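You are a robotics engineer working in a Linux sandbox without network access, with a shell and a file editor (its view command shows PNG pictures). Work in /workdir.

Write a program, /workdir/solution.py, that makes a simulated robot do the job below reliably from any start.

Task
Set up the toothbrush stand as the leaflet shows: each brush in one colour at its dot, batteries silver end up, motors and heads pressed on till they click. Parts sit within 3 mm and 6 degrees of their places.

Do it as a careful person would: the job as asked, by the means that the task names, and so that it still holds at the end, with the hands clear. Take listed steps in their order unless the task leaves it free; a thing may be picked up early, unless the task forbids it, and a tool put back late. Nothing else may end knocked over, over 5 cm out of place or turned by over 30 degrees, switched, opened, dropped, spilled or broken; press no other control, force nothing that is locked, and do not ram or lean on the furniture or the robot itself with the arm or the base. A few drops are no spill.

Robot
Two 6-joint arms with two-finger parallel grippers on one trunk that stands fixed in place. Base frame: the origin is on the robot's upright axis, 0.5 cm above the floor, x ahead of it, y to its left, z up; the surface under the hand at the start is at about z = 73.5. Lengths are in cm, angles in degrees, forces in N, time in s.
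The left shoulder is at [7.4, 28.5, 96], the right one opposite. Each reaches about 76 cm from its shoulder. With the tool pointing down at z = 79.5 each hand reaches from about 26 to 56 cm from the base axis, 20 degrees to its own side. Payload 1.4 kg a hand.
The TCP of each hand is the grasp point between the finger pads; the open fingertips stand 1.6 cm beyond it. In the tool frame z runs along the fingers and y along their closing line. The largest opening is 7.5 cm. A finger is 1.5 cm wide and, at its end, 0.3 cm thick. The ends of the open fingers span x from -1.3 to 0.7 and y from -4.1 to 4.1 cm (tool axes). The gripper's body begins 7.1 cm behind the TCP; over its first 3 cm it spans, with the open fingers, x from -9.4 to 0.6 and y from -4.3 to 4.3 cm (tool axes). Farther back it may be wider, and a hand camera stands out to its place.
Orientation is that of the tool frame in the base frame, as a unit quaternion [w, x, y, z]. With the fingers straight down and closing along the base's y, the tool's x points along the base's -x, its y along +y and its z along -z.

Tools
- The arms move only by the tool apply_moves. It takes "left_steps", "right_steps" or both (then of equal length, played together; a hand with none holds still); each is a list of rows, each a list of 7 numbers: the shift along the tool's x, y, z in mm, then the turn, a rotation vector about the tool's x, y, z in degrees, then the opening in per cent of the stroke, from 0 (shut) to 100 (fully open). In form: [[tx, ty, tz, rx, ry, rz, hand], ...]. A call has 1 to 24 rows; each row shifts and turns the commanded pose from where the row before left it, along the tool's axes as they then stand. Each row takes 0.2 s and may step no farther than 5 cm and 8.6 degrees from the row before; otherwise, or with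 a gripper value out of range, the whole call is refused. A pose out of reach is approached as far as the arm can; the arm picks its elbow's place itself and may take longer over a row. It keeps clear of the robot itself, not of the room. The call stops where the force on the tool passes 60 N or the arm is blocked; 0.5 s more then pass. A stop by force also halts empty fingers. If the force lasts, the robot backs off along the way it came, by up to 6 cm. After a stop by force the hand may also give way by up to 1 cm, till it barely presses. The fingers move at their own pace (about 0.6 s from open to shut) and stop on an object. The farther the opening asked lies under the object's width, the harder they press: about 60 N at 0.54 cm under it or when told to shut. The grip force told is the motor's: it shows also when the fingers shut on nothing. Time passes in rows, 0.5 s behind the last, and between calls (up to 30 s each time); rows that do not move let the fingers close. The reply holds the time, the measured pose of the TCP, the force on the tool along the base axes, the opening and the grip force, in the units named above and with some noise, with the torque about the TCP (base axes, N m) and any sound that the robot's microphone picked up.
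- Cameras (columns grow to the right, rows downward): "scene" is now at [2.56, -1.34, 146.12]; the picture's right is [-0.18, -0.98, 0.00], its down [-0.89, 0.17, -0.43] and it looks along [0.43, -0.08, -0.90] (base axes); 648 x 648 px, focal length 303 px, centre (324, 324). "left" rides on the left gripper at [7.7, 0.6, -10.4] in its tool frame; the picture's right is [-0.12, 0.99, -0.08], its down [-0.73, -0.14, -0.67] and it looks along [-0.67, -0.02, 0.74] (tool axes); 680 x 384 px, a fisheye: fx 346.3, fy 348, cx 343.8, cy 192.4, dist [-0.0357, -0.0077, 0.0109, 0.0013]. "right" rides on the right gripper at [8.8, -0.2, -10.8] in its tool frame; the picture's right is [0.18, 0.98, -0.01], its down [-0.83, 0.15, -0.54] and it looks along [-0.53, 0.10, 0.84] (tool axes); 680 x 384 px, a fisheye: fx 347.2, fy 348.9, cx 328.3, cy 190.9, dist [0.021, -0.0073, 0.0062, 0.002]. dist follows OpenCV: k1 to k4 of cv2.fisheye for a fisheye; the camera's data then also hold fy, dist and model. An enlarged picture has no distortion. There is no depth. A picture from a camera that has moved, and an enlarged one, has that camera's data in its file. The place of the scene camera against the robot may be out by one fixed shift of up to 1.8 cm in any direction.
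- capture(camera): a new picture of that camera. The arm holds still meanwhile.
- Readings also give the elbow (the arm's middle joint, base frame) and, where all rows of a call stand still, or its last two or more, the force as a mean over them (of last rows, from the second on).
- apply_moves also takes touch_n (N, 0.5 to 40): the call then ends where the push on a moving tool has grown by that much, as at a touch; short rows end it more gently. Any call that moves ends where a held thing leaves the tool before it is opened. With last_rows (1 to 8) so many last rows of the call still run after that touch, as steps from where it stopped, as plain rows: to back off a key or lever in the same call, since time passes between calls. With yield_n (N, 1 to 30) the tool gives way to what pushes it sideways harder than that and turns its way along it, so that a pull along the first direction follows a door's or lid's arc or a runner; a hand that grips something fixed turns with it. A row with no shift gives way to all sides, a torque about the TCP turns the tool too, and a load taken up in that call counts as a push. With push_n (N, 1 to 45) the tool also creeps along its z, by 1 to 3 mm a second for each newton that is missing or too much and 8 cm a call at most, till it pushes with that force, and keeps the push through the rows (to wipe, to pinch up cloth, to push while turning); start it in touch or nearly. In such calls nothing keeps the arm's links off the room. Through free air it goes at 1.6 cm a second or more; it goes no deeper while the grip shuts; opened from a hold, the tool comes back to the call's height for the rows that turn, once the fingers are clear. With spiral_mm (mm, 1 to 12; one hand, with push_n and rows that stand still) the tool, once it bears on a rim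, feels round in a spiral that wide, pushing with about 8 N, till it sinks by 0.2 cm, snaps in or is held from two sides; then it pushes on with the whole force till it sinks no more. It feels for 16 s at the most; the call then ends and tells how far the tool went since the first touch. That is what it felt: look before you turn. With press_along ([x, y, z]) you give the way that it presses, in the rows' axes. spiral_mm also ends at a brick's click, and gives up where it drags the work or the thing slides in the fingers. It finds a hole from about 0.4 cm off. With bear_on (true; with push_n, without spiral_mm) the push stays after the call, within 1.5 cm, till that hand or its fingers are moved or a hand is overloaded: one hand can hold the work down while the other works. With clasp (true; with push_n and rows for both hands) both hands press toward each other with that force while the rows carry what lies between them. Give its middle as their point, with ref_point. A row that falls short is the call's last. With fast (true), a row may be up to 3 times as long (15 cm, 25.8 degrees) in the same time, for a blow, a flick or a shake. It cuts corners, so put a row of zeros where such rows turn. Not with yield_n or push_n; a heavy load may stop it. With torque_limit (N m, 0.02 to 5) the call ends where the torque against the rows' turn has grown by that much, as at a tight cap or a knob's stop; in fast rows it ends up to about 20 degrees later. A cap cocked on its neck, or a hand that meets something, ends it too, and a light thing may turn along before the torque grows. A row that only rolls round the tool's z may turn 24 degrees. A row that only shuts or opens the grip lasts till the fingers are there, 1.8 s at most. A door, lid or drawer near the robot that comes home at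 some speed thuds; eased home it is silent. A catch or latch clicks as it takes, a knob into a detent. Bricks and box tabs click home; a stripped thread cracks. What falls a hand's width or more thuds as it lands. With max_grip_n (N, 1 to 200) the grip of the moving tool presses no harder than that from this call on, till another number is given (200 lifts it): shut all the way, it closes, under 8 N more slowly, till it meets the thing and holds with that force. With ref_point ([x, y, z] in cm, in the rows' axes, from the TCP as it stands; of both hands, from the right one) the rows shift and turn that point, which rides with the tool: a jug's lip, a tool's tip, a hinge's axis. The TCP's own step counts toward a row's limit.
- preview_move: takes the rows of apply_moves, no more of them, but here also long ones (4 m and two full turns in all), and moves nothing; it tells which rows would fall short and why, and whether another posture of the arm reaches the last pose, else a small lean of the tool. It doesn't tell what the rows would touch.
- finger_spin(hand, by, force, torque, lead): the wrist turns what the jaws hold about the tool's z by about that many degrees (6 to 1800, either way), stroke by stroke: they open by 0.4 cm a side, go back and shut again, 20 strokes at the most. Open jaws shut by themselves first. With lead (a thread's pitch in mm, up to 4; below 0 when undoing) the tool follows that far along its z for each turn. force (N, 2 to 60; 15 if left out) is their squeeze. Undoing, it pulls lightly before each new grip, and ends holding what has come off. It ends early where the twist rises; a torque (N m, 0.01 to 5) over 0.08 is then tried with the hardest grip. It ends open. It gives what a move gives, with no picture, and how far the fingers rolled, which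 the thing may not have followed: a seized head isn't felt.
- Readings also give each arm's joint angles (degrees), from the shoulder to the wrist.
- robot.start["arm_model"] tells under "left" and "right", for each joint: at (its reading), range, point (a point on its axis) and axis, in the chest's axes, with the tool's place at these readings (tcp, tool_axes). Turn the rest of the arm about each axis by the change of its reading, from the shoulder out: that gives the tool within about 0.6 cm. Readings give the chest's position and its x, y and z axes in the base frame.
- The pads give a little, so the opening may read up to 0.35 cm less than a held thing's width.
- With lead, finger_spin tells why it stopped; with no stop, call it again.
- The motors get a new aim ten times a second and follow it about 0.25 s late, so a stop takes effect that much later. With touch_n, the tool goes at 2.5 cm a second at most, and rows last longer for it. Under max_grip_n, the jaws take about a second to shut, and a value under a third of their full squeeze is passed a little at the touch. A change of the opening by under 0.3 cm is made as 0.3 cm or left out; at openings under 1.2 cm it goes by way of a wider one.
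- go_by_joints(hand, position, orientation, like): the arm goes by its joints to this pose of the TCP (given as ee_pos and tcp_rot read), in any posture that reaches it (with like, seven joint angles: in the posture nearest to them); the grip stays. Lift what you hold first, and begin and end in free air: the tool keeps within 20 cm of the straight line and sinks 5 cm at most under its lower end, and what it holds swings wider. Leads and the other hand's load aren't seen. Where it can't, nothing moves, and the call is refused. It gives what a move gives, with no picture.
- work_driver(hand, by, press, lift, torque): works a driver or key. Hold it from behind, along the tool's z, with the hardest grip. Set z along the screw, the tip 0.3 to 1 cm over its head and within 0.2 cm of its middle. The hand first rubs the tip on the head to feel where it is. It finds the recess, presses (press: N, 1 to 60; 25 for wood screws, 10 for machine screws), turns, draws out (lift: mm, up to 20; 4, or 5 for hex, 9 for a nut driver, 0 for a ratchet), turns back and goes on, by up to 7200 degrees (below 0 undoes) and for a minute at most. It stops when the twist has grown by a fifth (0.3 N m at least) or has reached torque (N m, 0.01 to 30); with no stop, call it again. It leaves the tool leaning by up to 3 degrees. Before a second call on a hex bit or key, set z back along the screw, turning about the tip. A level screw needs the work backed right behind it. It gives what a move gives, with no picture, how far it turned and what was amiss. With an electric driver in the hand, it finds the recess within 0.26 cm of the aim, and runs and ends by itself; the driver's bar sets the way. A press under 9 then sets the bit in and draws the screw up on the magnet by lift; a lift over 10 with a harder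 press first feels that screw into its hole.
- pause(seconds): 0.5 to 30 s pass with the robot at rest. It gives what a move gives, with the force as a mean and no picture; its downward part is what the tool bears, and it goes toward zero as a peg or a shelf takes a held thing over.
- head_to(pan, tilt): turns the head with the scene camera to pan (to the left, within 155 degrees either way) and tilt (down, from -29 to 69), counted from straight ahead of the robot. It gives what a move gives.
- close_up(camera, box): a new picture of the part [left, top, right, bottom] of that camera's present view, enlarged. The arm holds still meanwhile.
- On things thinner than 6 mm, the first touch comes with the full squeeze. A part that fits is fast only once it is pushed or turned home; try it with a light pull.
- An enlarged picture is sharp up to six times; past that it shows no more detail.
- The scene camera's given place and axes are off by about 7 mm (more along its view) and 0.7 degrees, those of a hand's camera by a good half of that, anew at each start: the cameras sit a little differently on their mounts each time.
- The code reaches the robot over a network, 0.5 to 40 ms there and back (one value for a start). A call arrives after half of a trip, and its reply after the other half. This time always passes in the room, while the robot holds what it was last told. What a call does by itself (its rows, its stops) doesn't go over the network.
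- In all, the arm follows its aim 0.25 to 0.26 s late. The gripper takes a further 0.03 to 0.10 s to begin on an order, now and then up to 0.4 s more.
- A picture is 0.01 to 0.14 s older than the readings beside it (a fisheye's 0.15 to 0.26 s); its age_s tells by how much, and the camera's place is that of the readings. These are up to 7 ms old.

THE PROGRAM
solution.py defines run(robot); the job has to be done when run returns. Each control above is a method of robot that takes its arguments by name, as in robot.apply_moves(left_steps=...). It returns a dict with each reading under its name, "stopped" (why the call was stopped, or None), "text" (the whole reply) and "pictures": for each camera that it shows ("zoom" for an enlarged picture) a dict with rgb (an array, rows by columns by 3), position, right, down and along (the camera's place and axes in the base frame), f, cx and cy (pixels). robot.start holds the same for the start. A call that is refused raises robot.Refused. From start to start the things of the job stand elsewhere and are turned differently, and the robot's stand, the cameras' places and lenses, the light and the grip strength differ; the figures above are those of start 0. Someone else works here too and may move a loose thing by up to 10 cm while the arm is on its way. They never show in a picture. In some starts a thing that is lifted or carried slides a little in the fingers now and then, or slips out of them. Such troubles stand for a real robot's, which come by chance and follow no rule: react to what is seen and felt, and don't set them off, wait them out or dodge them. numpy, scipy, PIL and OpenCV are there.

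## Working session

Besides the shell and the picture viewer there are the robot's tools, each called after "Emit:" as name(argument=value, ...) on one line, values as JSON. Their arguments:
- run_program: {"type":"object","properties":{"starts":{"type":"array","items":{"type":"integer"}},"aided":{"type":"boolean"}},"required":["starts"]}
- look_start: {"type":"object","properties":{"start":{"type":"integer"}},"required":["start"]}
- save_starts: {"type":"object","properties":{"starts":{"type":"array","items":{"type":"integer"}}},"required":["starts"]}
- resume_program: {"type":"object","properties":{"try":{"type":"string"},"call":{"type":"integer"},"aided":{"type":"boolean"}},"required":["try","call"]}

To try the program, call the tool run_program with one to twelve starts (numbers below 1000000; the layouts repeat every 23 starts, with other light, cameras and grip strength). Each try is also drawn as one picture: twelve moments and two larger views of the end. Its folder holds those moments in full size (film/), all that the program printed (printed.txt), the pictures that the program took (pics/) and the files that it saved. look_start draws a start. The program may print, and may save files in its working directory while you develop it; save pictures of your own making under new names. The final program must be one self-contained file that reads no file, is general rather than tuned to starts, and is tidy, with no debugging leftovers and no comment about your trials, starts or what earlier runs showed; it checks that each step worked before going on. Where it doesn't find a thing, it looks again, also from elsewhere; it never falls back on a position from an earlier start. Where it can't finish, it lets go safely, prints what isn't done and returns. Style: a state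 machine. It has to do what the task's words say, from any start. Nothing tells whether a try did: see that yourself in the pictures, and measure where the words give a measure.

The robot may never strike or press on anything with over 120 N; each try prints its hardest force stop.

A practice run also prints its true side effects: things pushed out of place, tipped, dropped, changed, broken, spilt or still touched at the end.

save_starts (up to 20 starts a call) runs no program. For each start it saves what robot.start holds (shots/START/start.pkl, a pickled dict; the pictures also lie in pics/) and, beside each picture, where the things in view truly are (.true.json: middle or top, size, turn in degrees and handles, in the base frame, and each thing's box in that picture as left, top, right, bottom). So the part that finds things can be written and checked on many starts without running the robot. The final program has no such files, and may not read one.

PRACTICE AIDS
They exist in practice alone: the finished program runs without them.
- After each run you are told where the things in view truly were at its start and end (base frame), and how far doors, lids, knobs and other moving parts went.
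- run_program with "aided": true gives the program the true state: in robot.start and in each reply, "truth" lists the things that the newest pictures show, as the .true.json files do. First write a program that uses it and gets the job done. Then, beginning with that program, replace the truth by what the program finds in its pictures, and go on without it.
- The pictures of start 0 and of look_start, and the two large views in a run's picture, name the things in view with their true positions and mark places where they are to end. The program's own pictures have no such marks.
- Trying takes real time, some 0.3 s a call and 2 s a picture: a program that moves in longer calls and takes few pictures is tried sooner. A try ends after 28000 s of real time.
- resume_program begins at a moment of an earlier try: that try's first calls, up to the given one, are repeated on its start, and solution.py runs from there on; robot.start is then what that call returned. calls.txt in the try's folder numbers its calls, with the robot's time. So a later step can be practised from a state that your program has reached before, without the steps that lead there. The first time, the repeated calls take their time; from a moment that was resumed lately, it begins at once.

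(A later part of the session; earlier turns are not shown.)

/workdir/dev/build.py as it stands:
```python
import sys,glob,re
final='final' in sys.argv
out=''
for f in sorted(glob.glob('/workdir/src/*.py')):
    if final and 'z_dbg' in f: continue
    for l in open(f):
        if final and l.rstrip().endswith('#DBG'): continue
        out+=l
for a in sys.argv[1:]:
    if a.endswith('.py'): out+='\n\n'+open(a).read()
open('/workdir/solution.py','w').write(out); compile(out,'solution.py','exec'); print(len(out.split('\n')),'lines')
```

```bash
cd /workdir && python3 dev/build.py && wc -l src/*.py
```

```text
2848 lines
   203 src/a_base.py
   431 src/b_vision.py
   193 src/c_parts.py
   322 src/d_arm.py
   162 src/e_space.py
   147 src/f_see.py
   237 src/g_find.py
   292 src/h_plan.py
   147 src/i_track.py
   587 src/k_job.py
   126 src/z_dbg.py
  2847 total
```

```bash
cd /workdir && cat src/k_job.py
```

```text
# ----------------------------------------------------------------- the job

SWEEP = ((38, 9, 97, -58, 15), (40, 8, 101, -30, 22), (40, 8, 96, 60, 20), (28, 18, 101, 0, 5), (30, 30, 98, -10, 3),
         (40, 28, 98, 40, 22), (40, 28, 96, 75, 20), (40, 28, 96, 105, 20), REST)

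# Where a part that met the rim is tried next: so far the way that sight is least sure, and so far across.
FEELING = ((0, 0), (0, 0), (0.1, 0), (-0.1, 0), (0.25, 0), (-0.25, 0), (0.05, 0.1), (-0.05, -0.1))
MOST_TROUBLES = 30
MOST_LEGS = 20          # with one part
MOST_DARING = 4
HARDEST_PRESS = 54
HAND_ROOM = 12          # no wall is closer than this to a part as it is laid out


def outlooks(arm, point, reaches, leans, asides=(0,), tilt=28):
    """True postures from which the hand's camera has the point in the open part of its view."""
    course, lean, reach, aside = (g.ravel() for g in np.meshgrid(np.arange(-180, 180, 15), leans, reaches, asides))
    R = leaning(course * DEG, lean * DEG)
    ray = (about(1, -tilt * DEG) @ about(0, aside * DEG))[..., 2]
    T = frame(R, point - (R @ (arm.mount[:3, 3] + reach[:, None] * ray)[..., None])[..., 0])
    q, room = arm.kin.inverse(T)
    return q[(room > 6 * DEG) & (np.abs(q[:, 0]) < 100 * DEG)]


class State(Enum):
    SURVEY = auto()
    CALIBRATE = auto()
    FIND = auto()
    CHOOSE = auto()
    SEARCH = auto()
    APPROACH = auto()
    GRASP = auto()
    CARRY = auto()
    SET_DOWN = auto()
    ALIGN = auto()
    INSERT = auto()
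    TURN = auto()
    PRESS = auto()
    RELEASE = auto()
    CHECK = auto()
    RECOVER = auto()
    INSPECT = auto()
    FINISH = auto()
    DONE = auto()


class Job:
    """The state machine: each state is a method that returns the next state."""

    def __init__(self, robot):
        self.robot, self.state = robot, State.SURVEY
        self.arms = [Arm(robot, side) for side in ("left", "right")]
        self.arms[0].other, self.arms[1].other = self.arms[::-1]
        self.views, self.world, self.leg = [], None, None
        self.troubles = self.inspections = 0
        self.busy = False       # whether a leg is under way
        self.lookers = []       # the working hand, and the other one while it watches

    def run(self):
        while self.state is not State.DONE:
            trace(self)  #DBG
            try:
                self.state = getattr(self, self.state.name.lower())()
            except (Trouble, self.robot.Refused) as trouble:
                print(f"{self.state.name.lower()}: {trouble}")
                log('TROUBLE', trouble)  #DBG
                self.troubles += 1
                self.state = State.RECOVER if self.troubles < MOST_TROUBLES + 4 else State.FINISH

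    # What the states share.

    def travel(self, arm, goals, space=None):
        """Takes an arm to the first of some postures that it finds a free way to. Tells whether there was one."""
        for goal in goals[:6]:
            if np.abs(goal - arm.posture).max() < 1.5 * DEG:
                return True
            path = (space or self.world.space(arm.other)).route(arm, goal)
            if path is not None:
                arm.follow(path, 0.8 if arm.held else 1.0, 3)
                if arm.adrift or goal is arm.rest:
                    arm.anchor()
                return True
        return False

    def park(self, arm, space=None):
        if not self.travel(arm, [arm.rest], space):
            self.travel(arm.other, [arm.other.rest], space)
            self.travel(arm, [arm.rest], space)

    def hover(self, arm, T, height):
        """Takes an arm to about that height over a pose, with the elbow bent if it can; a straight arm is unsteady."""
        goals = [self.above(arm, T, h) for h in (height, height + 3, height - 0.7, height - 1.5)]
        goals.sort(key=lambda q: -min(q[2] - arm.kin.bend, 18 * DEG))
        if not self.travel(arm, goals):
            self.park(arm.other)
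            if not self.travel(arm, goals):
                self.leg.part.failures.append(T)
                raise Trouble("there is no free way for the arm")

    def above(self, arm, T, height):
        """The posture as nearly that far above a pose as the arm can rise."""
        q, room = arm.kin.inverse(raised(T, np.linspace(height, 0, 12)))
        return q[np.argmax(room > min(2.5 * DEG, room.max() - 1e-6))]

    def lower_load(self, arm):
        """Takes a held part straight down, as far as there is room."""
        if arm.held:
            q = arm.kin.inverse(raised(arm.pose, -np.arange(0, 40, 0.3)))[0]
            room = self.world.space(arm.other).clearance(arm, q, arm.opening, apply(arm.hold, arm.held.skin()))
            arm.follow(q[:1 + np.argmax(room < 0)], 0.3)

    def let_go(self, arm):
        if arm.held:
            arm.held.state, arm.held = "loose", None
            arm.grip(arm.opening + 1.5)

    def bodies(self, but=None):
        return [self.world.stand, *self.world.standing(but), *self.world.leaflet]

    def sight(self, arm, point, size, reach, but=None):
        """Lets a hand look at a point and take its bearings from the stand, and from the parts on it but one.
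        Returns the view if that showed it."""
        world, view, socket = self.world, arm.look(point, size), but.socket if but else self.leg.socket
        if socket is None:
            view.error = view.error if arm is self.leg.arm else 0.3
            return view
        mounted = [p for p in world.standing(but) if p.state != "loose"]
        others = [p for p in world.parts if p.state != "missing"]
        if not track_stand(view, world.stand, mounted, [p for p in others if p not in mounted], reach):
            view.error = 0.3
        bases = [p for p in world.column(socket) if p is not but and p.kind is not BATTERY]
        if bases and reach < 1:
            track_base(view, bases[-1], [world.stand, *others])
        show([view], [world.stand, *mounted], others)  #DBG
        pushed = arm.model(view.joints, view.slack) @ inv(view.tool) @ world.stand.pose
        if view.error < 0.3 and norm(difference(pushed, world.stand.pose) * [1, 1, 0, 0, 0, 15]) > 2.5:
            world.move_stand(pushed)
            arm.local = arm.other.local = np.eye(4)
            raise Trouble("the stand has been moved")
        arm.relocate(view.tool)
        return view if view.error < 0.3 or reach < 1 else None

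    def post_watch(self, arm, probes, screens, postures=()):
        """Sends a hand to where it sees some points from another side than the other hand, which goes through postures."""
        space, point = self.world.space(arm.other), probes.mean(0)
        for posture in postures:
            space.arm(arm.other, posture)
        T = arm.other.kin.forward(postures[0]) if postures else arm.other.pose
        q = outlooks(arm, point, (24, 32, 42, 54, 68), range(-10, 71, 16), (-25, 0, 25))
        q = q[space.clearance(arm, q, arm.gap) > 2.5]
        lines = (arm.kin.forward(q) @ arm.mount)[:, :3, 3] - point
        away, screens = np.linalg.norm(lines, axis=1), [arm.other.body(T), *screens]
        seen = np.mean([cast(screens, probe, unit(point + lines - probe))[0] > away for probe in probes], axis=0)
        across = np.abs(np.cross(unit(lines), unit((point - (T @ arm.other.mount)[:3, 3]) * [1, 1, 0]))[:, 2])
        merit = seen ** 2 * (across + 0.2) / (1 + away / 80) - 0.03 * np.abs(q - arm.posture).sum(1)
        merit += 0.3 * bool(self.leg.pecks) * np.minimum(np.abs(q - arm.posture).sum(1), 1)
        if self.travel(arm, q[np.argsort(-merit)], space) and self.sight(arm, point - 3 * UP, 30, 1.5):
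            self.lookers.append(arm)
        if len(q): i = merit.argmax(); log('watch', len(self.lookers), seen[i], across[i], away[i])  #DBG

    def widest_gap(self, arm, T, width):
        """The opening that leaves the fingers the most room, on their way down to a pose, from all things."""
        space = self.world.space(arm.other, but=self.leg.part)
        q = np.array([self.above(arm, T, h) for h in (0, 1.5, 3, HOVER)])
        gaps = np.minimum(width + np.arange(0.8, 3.3, 0.4), FULL_OPENING)
        rooms = []
        for gap in gaps:
            solids, floor = space.clearances(arm, q, gap)
            rooms.append(min((gap - width) / 2, solids.min() + 0.05 * gap, 3 * floor.min() + 0.4) + 0.01 * gap)
        return gaps[np.argmax(rooms)]

    def home_pose(self):
        return frame(self.leg.goal[:3, :3], self.world.home(self.leg.part, self.leg.socket)[:3, 3])

    def mouth(self):
        return self.home_pose()[:3, 3] + self.leg.part.scale * self.leg.part.kind.entry * UP

    def can_press(self, T):
        return self.leg.part.kind.tight and wrist_lever(self.leg.arm, T, self.leg.goal[:3, 3]) < LONGEST_LEVER

    def watch_held(self):
        """Sees how the part sits in the fingers, together with its place if that is on the stand."""
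        leg = self.leg
        arm, part = leg.arm, leg.part
        views = [self.sight(a, part.point(0.25 * part.kind.length * UP), max(part.kind.length + 4, 11), 0.3) for a in self.lookers]
        if arm.opening < 0.3 or not track_held(views, leg.pinch, self.bodies(part)):
            raise Trouble(f"the {part} isn't in the fingers as it should be")
        spread = np.linalg.inv(sum(trust(view, part.pose[:3, 3]) for view in views))
        leg.unsure = np.r_[np.linalg.eigh(spread[:2, :2])[1][:, 1], 0]

    def try_anew(self, state):
        self.leg.pecks += 1
        if self.leg.pecks == len(FEELING):
            raise Trouble(f"the {self.leg.part} doesn't go in")
        return state

    def judge(self, part, spin):
        """Sets and returns the state of a part at its place by what the hands see; it may be turned by spin."""
        world, kind, home = self.world, part.kind, self.world.home(part, part.socket)
        views = [self.sight(arm, apply(home, 0.4 * kind.length * UP), kind.length + 9, 0.6, part) for arm in self.lookers]
        share = track_placed(views, part, home, self.bodies(part))
        off = world.off_home(part)
        askew = norm(off[3:5]) > 7 * DEG or off[2] > kind.tight + 0.6
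        if (part.clicked or part.state == "home") and (share < 0.6 or askew and part.clicked):
            part.state, part.pose = "home", home
        elif share < 0.4:
            raise part.lost()
        elif askew:
            part.state, part.socket = "loose", None
        elif abs(off[5]) > spin or kind.tight and not part.clicked and (part.presses < 2 or off[2] > 0.15):
            part.state = "placed"
        else:
            part.state, part.pose = "home", home
        return part.state

    def plan(self, part):
        """The next leg for a part, or None."""
        if part.state == "missing" or part.legs >= MOST_LEGS or self.troubles >= MOST_TROUBLES:
            return None
        planner = Planner(self.world, part, self.arms, self.leg)
        return planner.amend() if part.state == "placed" else planner.homeward()

    def clear_way(self, part):
        """A leg that takes away a neighbour which keeps the hands from a part, or None."""
        loose = [p for p in self.world.standing(part) if p.state == "loose"] if part.state == "loose" else []
        for neighbour in sorted(loose, key=lambda p: norm(p.middle - part.middle))[:3]:
            neighbour.state = "missing"
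            helps = self.plan(part)
            neighbour.state = "loose"
            leg = helps and Planner(self.world, neighbour, self.arms, self.leg).aside(part.middle)
            if leg:
                return leg
        return None

    def count_parts(self, views):
        world = self.world
        wanted = [p for p in world.parts if p.state == "missing"]
        census(views, wanted, world.standing(), world.stand, world.leaflet, [arm.kin.base for arm in self.arms])
        world.holder += [p.middle for p in wanted if p.kind is HEAD and p.state == "loose" and p.upright]

    # The states.

    def survey(self):
        """Each hand in turn photographs its half of the table from a safe height."""
        self.views = []
        for arm in self.arms:
            arm.follow([arm.rest])
            arm.anchor()
        for arm in self.arms:
            for spot in SWEEP:
                arm.follow([arm.side_posture(*spot)], still=3)
                self.views.append(arm.look())
            fix_mount(arm, self.views[-len(SWEEP):])
        return State.CALIBRATE

    def calibrate(self):
        """Finds the stand, and learns from views of it how far each arm is from where it reads."""
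        stand = max((find_stand(v) for v in self.views), key=lambda found: found[0])[1]
        if stand is None:
            raise Trouble("the stand isn't to be seen")
        calibration = Calibration(self.arms, stand)
        for reach in (45, 20):
            calibration.sightings.clear()
            for view in self.views:
                view.remodel()
                calibration.add(view, reach)
            calibration.solve()
        for arm in self.arms:
            space = Space(TABLE + 15, arm.other)
            space.box(frame(p=[63, 0, TABLE]), (22, 200, 30))
            for y in (-60, 60):
                space.box(frame(p=[30, y, TABLE]), (100, 20, 80))
            q = outlooks(arm, stand.point(3 * UP), (26, 32, 38, 46, 56), range(-20, 56, 12), (-25, 0, 25))
            q = q[space.clearance(arm, q, FULL_OPENING) > 2.5]
            for _ in range(3):
                used = [s[1] for s in calibration.sightings if s[0] is arm] + [arm.joints]
                novelty = np.linalg.norm((q[:, None] - used) * [2, 1.5, 1, 1, 1, 0.6], axis=2).min(1)
                with contextlib.suppress(Trouble):
                    if self.travel(arm, q[np.argsort(-novelty)], space):
                        calibration.add(arm.look(stand.point(3 * UP), 36), 30)
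            self.park(arm, space)
        calibration.solve()
        self.world = World(stand)
        return State.FIND

    def find(self):
        """Finds the leaflet and the parts in the pictures of the survey."""
        world = self.world
        for view in self.views:
            view.remodel()
        world.leaflet = find_leaflet(self.views, world.stand)
        self.count_parts(self.views)
        marks = np.array([*(p.middle for p in world.standing()), *world.stand.point(corners(30, 9.5, 0))])
        world.marks = marks[:, :2]
        world.widen(marks, HAND_ROOM)
        for arm in self.arms:
            sweep, radii = arm.balls(np.array([arm.side_posture(*spot) for spot in SWEEP]), FULL_OPENING)
            for centres in sweep:
                world.widen(centres, radii + FAR)
        checkpoint(self, True)  #DBG
        self.views = []
        return State.CHOOSE

    def choose(self):
        """Plans the next leg, in the leaflet's order."""
        self.busy, parts = False, self.world.parts
        held = next((p for p in parts if p.state == "held"), None)
        todo = next(filter(None, ([p for p in parts if p.kind in step and p.state != "home"] for step in STEPS)), [])
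        todo.sort(key=lambda p: (len(p.failures) // 2, not (self.leg and p is self.leg.part)))
        if self.world.stand_lost:
            return State.SEARCH
        if held:
            leg = self.leg.pecks < len(FEELING) and self.plan(held) or Planner(self.world, held, self.arms, self.leg).aside()
        elif not todo:
            return State.INSPECT
        elif any(p.state == "missing" and not p.sought for p in parts):
            return State.SEARCH
        else:
            leg = next(filter(None, itertools.chain(map(self.plan, todo), map(self.clear_way, todo))), None)
        if not leg and any(p.state == "missing" and p.sought < 3 for p in todo):
            return State.SEARCH
        if not leg:
            self.world.daring += 1
            return State.CHOOSE if self.world.daring <= MOST_DARING else State.FINISH
        self.leg, self.busy = leg, True
        leg.part.legs += 1
        log('leg', leg.part, leg.arm.side, 'cost', leg.cost, 'g', math.atan2(-leg.grasp[2, 0], -leg.grasp[2, 2]) / DEG, leg.pinch[2], 'skew', leg.skew, leg.socket, leg.goal[:3, 3])  #DBG
        return State.CARRY if held else State.APPROACH

    def search(self):
        """Looks for the missing things: where they were last seen, and then all over the table."""
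        world, views, chance = self.world, [], np.random.default_rng(self.troubles)
        missing = [p for p in world.parts if p.state == "missing"]
        last = [world.stand.pose[:2, 3]] * 2 * world.stand_lost + [p.middle[:2] for p in missing if p.pose is not None]
        grid = [np.array(spot) + chance.uniform(-5, 5, 2) for spot in itertools.product((20, 42, 64), range(-50, 51, 25))]
        grid.sort(key=lambda spot: min(norm(spot - p) for p in last or [world.stand.pose[:2, 3]]))
        for part in missing:
            part.sought += 1
        for spot in 2 * last + grid:
            arm, point = self.arms[int(spot[1] < 0)], np.r_[spot, world.table]
            arm = arm.other if arm.held else arm
            self.park(arm.other)
            space = world.space(arm.other)
            q = outlooks(arm, point, (30, 36, 44, 54), range(-20, 45, 12), (-20, 0, 20), 32)
            solids, floor = space.clearances(arm, q, FULL_OPENING)
            lines = (arm.kin.forward(q) @ arm.mount)[:, :3, 3] - point
            novelty = np.linalg.norm(lines[:, None] + point - [point, *(v.eye for v in views)], axis=2).min(1)
            merit = (np.minimum(novelty, 18) + 15 * unit(lines)[:, 2] - 0.3 * np.linalg.norm(lines, axis=1)
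                     + chance.uniform(0, 2 * max([p.sought for p in missing] + [1]), len(q)))
            order = [i for i in np.argsort(-merit) if solids[i] > 2.5 and floor[i] > TALLEST + 1]
            if self.travel(arm, q[order], space):
                arm.grip(FULL_OPENING)
                arm.local = np.eye(4)
                views.append(arm.look())
                if world.stand_lost:
                    world.refind_stand(views[-1])
                if len(views) > 1:
                    self.count_parts(views)
            if not world.stand_lost and all(p.state != "missing" for p in missing):
                break
        world.stand_lost = False
        return State.CHOOSE

    def approach(self):
        """Takes the hand over the part, and sees that it is still there."""
        leg = self.leg
        arm, part, before = leg.arm, leg.part, leg.part.pose
        self.park(arm.other)
        self.lookers = [arm]
        if part.state == "loose":
            arm.local = np.eye(4)
        arm.gap = self.widest_gap(arm, leg.start, leg.span)
        self.hover(arm, leg.start, HOVER + 2)
        if part.state == "placed":
            self.sight(arm, part.pose[:3, 3], 24, 1.0)
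            if part.clicked and self.judge(part, 3.5 * DEG) != "placed":
                return State.CHOOSE
        elif not track_loose(arm.look(part.middle, part.kind.length + 6), part, self.bodies(part)):
            raise part.lost()
        moved = difference(part.pose, before)
        return State.CHOOSE if norm(moved[:3]) > 1.2 or norm(moved[3:]) > 12 * DEG else State.GRASP

    def grasp(self):
        """Lowers the open fingers around the part, centres them by sight and shuts them."""
        leg = self.leg
        arm, part = leg.arm, leg.part
        grip = apply(leg.grasp, leg.pinch)
        arm.gap = self.widest_gap(arm, leg.start, leg.span)
        arm.follow([self.above(arm, leg.start, h) for h in (HOVER, 3.5, 2, 0.7)], 0.35, 3)
        for attempt in range(4):
            arm.poise(leg.pinch, apply(part.pose, grip), 0.12)
            arm.dip(leg.pinch, apply(part.pose, grip), 0.25)
            if part.state == "placed":
                self.sight(arm, part.middle, part.kind.length + 4, 0.4)
            elif not track_loose(arm.look(part.middle, part.kind.length + 4), part, self.bodies(part), 0.9):
                raise part.lost()
            miss = apply(inv(arm.pose) @ part.pose, grip) - leg.pinch
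            log('grasp miss', miss, 'gap', arm.gap)  #DBG
            if np.abs(miss).max() < 0.28 + 0.05 * attempt:
                break
        else:
            raise Trouble(f"the fingers don't get around the {part}")
        arm.grip(leg.span + 0.6)
        arm.grip(0, part.kind.squeeze)
        log('closed', arm.opening, leg.width, arm.reply[arm.side + '_grip_force'])  #DBG
        if not max(leg.width - 0.7, 0.15) < arm.opening < leg.width + 0.7:
            raise Trouble(f"the fingers didn't get the {part}")
        planned, seen = inv(leg.grasp), inv(arm.pose) @ part.pose
        R = turn_onto(planned[:3, 2], seen[:3, 2] * [1, 0, 1]) @ planned[:3, :3]
        arm.held, arm.hold, arm.heard = part, frame(R, apply(seen, grip) * [1, 0, 1] - R @ grip), ""
        if part.state == "placed":
            return State.TURN
        part.state = "held"
        arm.follow([self.above(arm, arm.pose, h) for h in (1.5, 3)], 0.5, 0)
        return State.CARRY

    def carry(self):
        """Takes the part over its place, and sees how it sits in the fingers."""
        leg = self.leg
        arm, part, before = leg.arm, leg.part, leg.arm.hold
        self.lookers = [arm]
        self.hover(arm, leg.goal @ inv(arm.hold), 3.0 if leg.socket is None else part.kind.entry - part.kind.drop + 3.0)
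        if leg.socket is None:
            arm.local = arm.other.local = np.eye(4)
        elif not self.sight(arm, leg.goal[:3, 3], 30, 1.2):
            self.world.stand_lost = True
            raise Trouble("the stand isn't where it was")
        postures = [self.above(arm, leg.goal @ inv(arm.hold), height) for height in (0, HOVER + 3)]
        if leg.socket is not None and self.can_press(leg.goal @ inv(arm.hold)):
            postures += [postures[0] + force * arm.give(postures[0], leg.goal[:3, 3]) for force in (30, 60)]
        point = leg.goal[:3, 3] + 3 * UP if leg.socket is None else self.mouth()
        self.post_watch(arm.other, point + corners(1.2, 1.2, 1.6) + 0.1 * UP,
                        [b for b in self.bodies() if b not in self.world.column(leg.socket)], postures)
        self.watch_held()
        slip = difference(arm.hold, before)
        fold = arm.joints_for(frame(leg.goal[:3, :3], point) @ inv(arm.hold))[2] - arm.kin.bend
        if norm(slip[3:]) > 8 * DEG or norm(slip[:3]) > 0.15 and fold < 16 * DEG and leg.socket is not None:
            return State.CHOOSE
        return State.SET_DOWN if leg.socket is None else State.ALIGN

    def set_down(self):
        arm = self.leg.arm
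        arm.line(shifted(self.leg.goal, 1.5 * UP) @ inv(arm.hold), 0.5, 0)
        arm.line(shifted(self.leg.goal, -0.8 * UP) @ inv(arm.hold), 0.15)
        log('set down', difference(arm.held.pose, self.leg.goal) / np.repeat([1, DEG], 3))  #DBG
        return State.RELEASE

    def align(self):
        """Poises the part's foot just over the mouth of its place, by sight."""
        leg = self.leg
        arm, mouth = leg.arm, self.mouth()
        q = arm.kin.inverse(frame(leg.goal[:3, :3], mouth) @ inv(arm.hold))[0]
        q[1] += 0.8 / arm.kin.jacobian(q, mouth)[2, 1]
        arm.line(arm.kin.forward(q), 0.25, 3)
        away = leg.unsure * np.sign(leg.unsure @ [1, 0.1, 0])
        feel = np.dot(FEELING[leg.pecks], [away, np.cross(UP, away)])
        for attempt in range(5):
            arm.poise(arm.hold[:3, 3], self.mouth() + feel, 0.04)
            self.watch_held()
            miss = arm.landing(arm.hold[:3, 3], self.mouth() + feel)[1]
            log('poised', miss, leg.part.pose[2, 3] - mouth[2], 'tilt', leg.part.axis[:2] / DEG)  #DBG
            if norm(miss) < 0.055 + 0.015 * attempt:
                break
        return State.INSERT if norm(miss) < 0.3 else self.try_anew(State.CARRY)

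    def insert(self):
        """Lowers the part into its place, or lifts it again if it meets the rim."""
        leg = self.leg
        arm, part, kind = leg.arm, leg.part, leg.part.kind
        for _ in range(3):
            free = arm.dip(arm.hold[:3, 3], self.mouth() - 0.7 * UP, 0.25)
            self.watch_held()
            off = part.pose[:3, 3] - self.mouth()
            log('seen at', off, free)  #DBG
            if off[2] < -0.22 or not free:
                break
        if off[2] > -0.22 or norm(off[:2]) > 0.5:
            arm.dip(arm.hold[:3, 3], self.mouth() + 0.7 * UP, 0.3)
            return self.try_anew(State.CARRY if leg.pecks % 3 == 1 or norm(off[:2]) > 0.5 else State.ALIGN)
        end = shifted(self.home_pose(), (part.scale * kind.drop or kind.tight - 0.45) * UP)
        if part.pose[2, 3] > end[2, 3] + (0.2 if free else 0.7):
            arm.line(end @ inv(arm.hold), 0.15)
        log('sunk', part.pose[:3, 3] - self.home_pose()[:3, 3], 'tilt', part.axis[:2] / DEG, arm.force)  #DBG
        return State.PRESS if self.can_press(arm.pose) else State.RELEASE

    def turn(self):
        """Turns a part that is at its place until it faces as the leaflet shows."""
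        arm, part = self.leg.arm, self.leg.part
        for _ in range(3 if part.kind.period else 0):
            self.watch_held()
            spin = self.world.off_home(part)[5]
            log('spin', spin / DEG)  #DBG
            if abs(spin) < 2 * DEG:
                break
            arm.line(nudged(part.pose, np.r_[0, 0, 0, -spin * UP]) @ inv(arm.hold), 0.3, 3)
        return State.PRESS if part.kind.tight and not part.clicked else State.RELEASE

    def press(self):
        """Presses the part straight down, harder and harder, till it clicks."""
        arm, part = self.leg.arm, self.leg.part
        part.state, part.socket, per_newton = "placed", self.leg.socket, arm.give(arm.posture, part.pose[:3, 3])
        rest, start = arm.joints + arm.lead(per_newton) * [0, 1, 1, 0, 0, 0], part.pose
        for force in range(4, HARDEST_PRESS + 12, 4):
            arm.play([rest + f * per_newton for f in (force - 2, force)], 1)
            gone = part.pose[:3, 3] - start[:3, 3]
            log('press', force, difference(part.pose, start) / np.repeat([1, DEG], 3), arm.force, arm.opening)  #DBG
            if arm.heard_click or arm.force[2] > HARDEST_PRESS - 2 or norm(gone) > part.kind.tight + 1.5 + 0.03 * force:
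                break
        part.presses += 1
        return State.RELEASE

    def release(self):
        """Eases the arm, opens the fingers and lifts them clear."""
        leg = self.leg
        arm, part, strain = leg.arm, leg.part, leg.arm.strain
        part.clicked, arm.held = part.clicked or arm.heard_click, None
        part.state, part.socket = "loose" if leg.socket is None else "placed", leg.socket
        for share in (0.25, 0) if np.abs(strain).max() > 4 * DEG else (0,):
            arm.play([arm.joints + s * arm.strain for s in np.linspace(1, share, 5)[1:]], 1)
        if leg.socket is None:
            arm.grip(leg.width + 0.4)   # a part that wobbles comes to rest between the fingers
        arm.grip(self.widest_gap(arm, arm.pose, leg.width))
        arm.follow([self.above(arm, arm.pose, h) for h in np.linspace(1, HOVER + 1, 5)], 0.4, 3)
        return State.CHECK

    def check(self):
        """Sees where the part has come to rest."""
        leg = self.leg
        arm, part = leg.arm, leg.part
        if leg.socket is None:
            part.pose = shifted(leg.goal, (part.pose - leg.goal)[:3, 3] * [1, 1, 0])
            if not track_loose(arm.look(part.middle, part.kind.length + 6), part, self.bodies(part)):
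                raise part.lost()
            return State.CHOOSE
        self.judge(part, 3.5 * DEG)
        if part.state == "loose" or part.state == "placed" and (part.presses or not part.kind.tight):
            raise Trouble(f"the {part} isn't home yet")
        self.world.daring = 0
        return State.CHOOSE

    def recover(self):
        """Frees the hands after a trouble, and notes what was being tried."""
        if self.world is None:
            return State.SURVEY if self.troubles < 5 else State.FINISH
        if self.busy:
            arm, part = self.leg.arm, self.leg.part
            part.failures.append(arm.pose)
            arm.play([], 5)
            if arm.held and arm.opening < 0.15 + 0.3 * self.leg.width:
                part.lost()
            if part.state == "placed" and arm.held:
                return State.RELEASE
            if part.state != "held" and (arm.held or not arm.gap):
                arm.held = None
                arm.grip(arm.opening + 1.5)
        for arm in self.arms:
            if arm.adrift or self.busy and arm is self.leg.arm:
                arm.follow([self.above(arm, arm.pose, h) for h in (1.5, 3, HOVER)], 0.4)
                arm.anchor()
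        return State.CHOOSE

    def inspect(self):
        """Looks once more at the parts on top, since work on one may have upset its neighbour."""
        parts = [p for p in self.world.parts if p.kind in (HEAD, TUBE, BEAKER)]
        self.inspections, self.lookers = self.inspections + 1, []
        self.park(self.leg.arm)
        for arm in (self.leg.arm.other, self.leg.arm):
            self.post_watch(arm, np.array([p.point((p.kind.length + 0.3) * UP) for p in parts]), self.bodies())
        for part in parts if self.lookers else ():
            self.judge(part, 4.5 * DEG)
        return State.FINISH if self.inspections > 2 or all(p.state == "home" for p in parts) else State.CHOOSE

    def finish(self):
        """Lets go of anything that is still held, takes the hands away and reports."""
        for step, arm in itertools.product((self.lower_load, self.let_go, self.park), self.arms if self.world else ()):
            with contextlib.suppress(Trouble, self.robot.Refused):
                step(arm)
        left = [str(p) for p in self.world.parts if p.state != "home"] if self.world else ["everything"]
        print("Not done: " + ", ".join(left) if left else "The stand is set up.")
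        return State.DONE


def run(robot):
    return debug_run(robot)  #DBG
    Job(robot).run()
```

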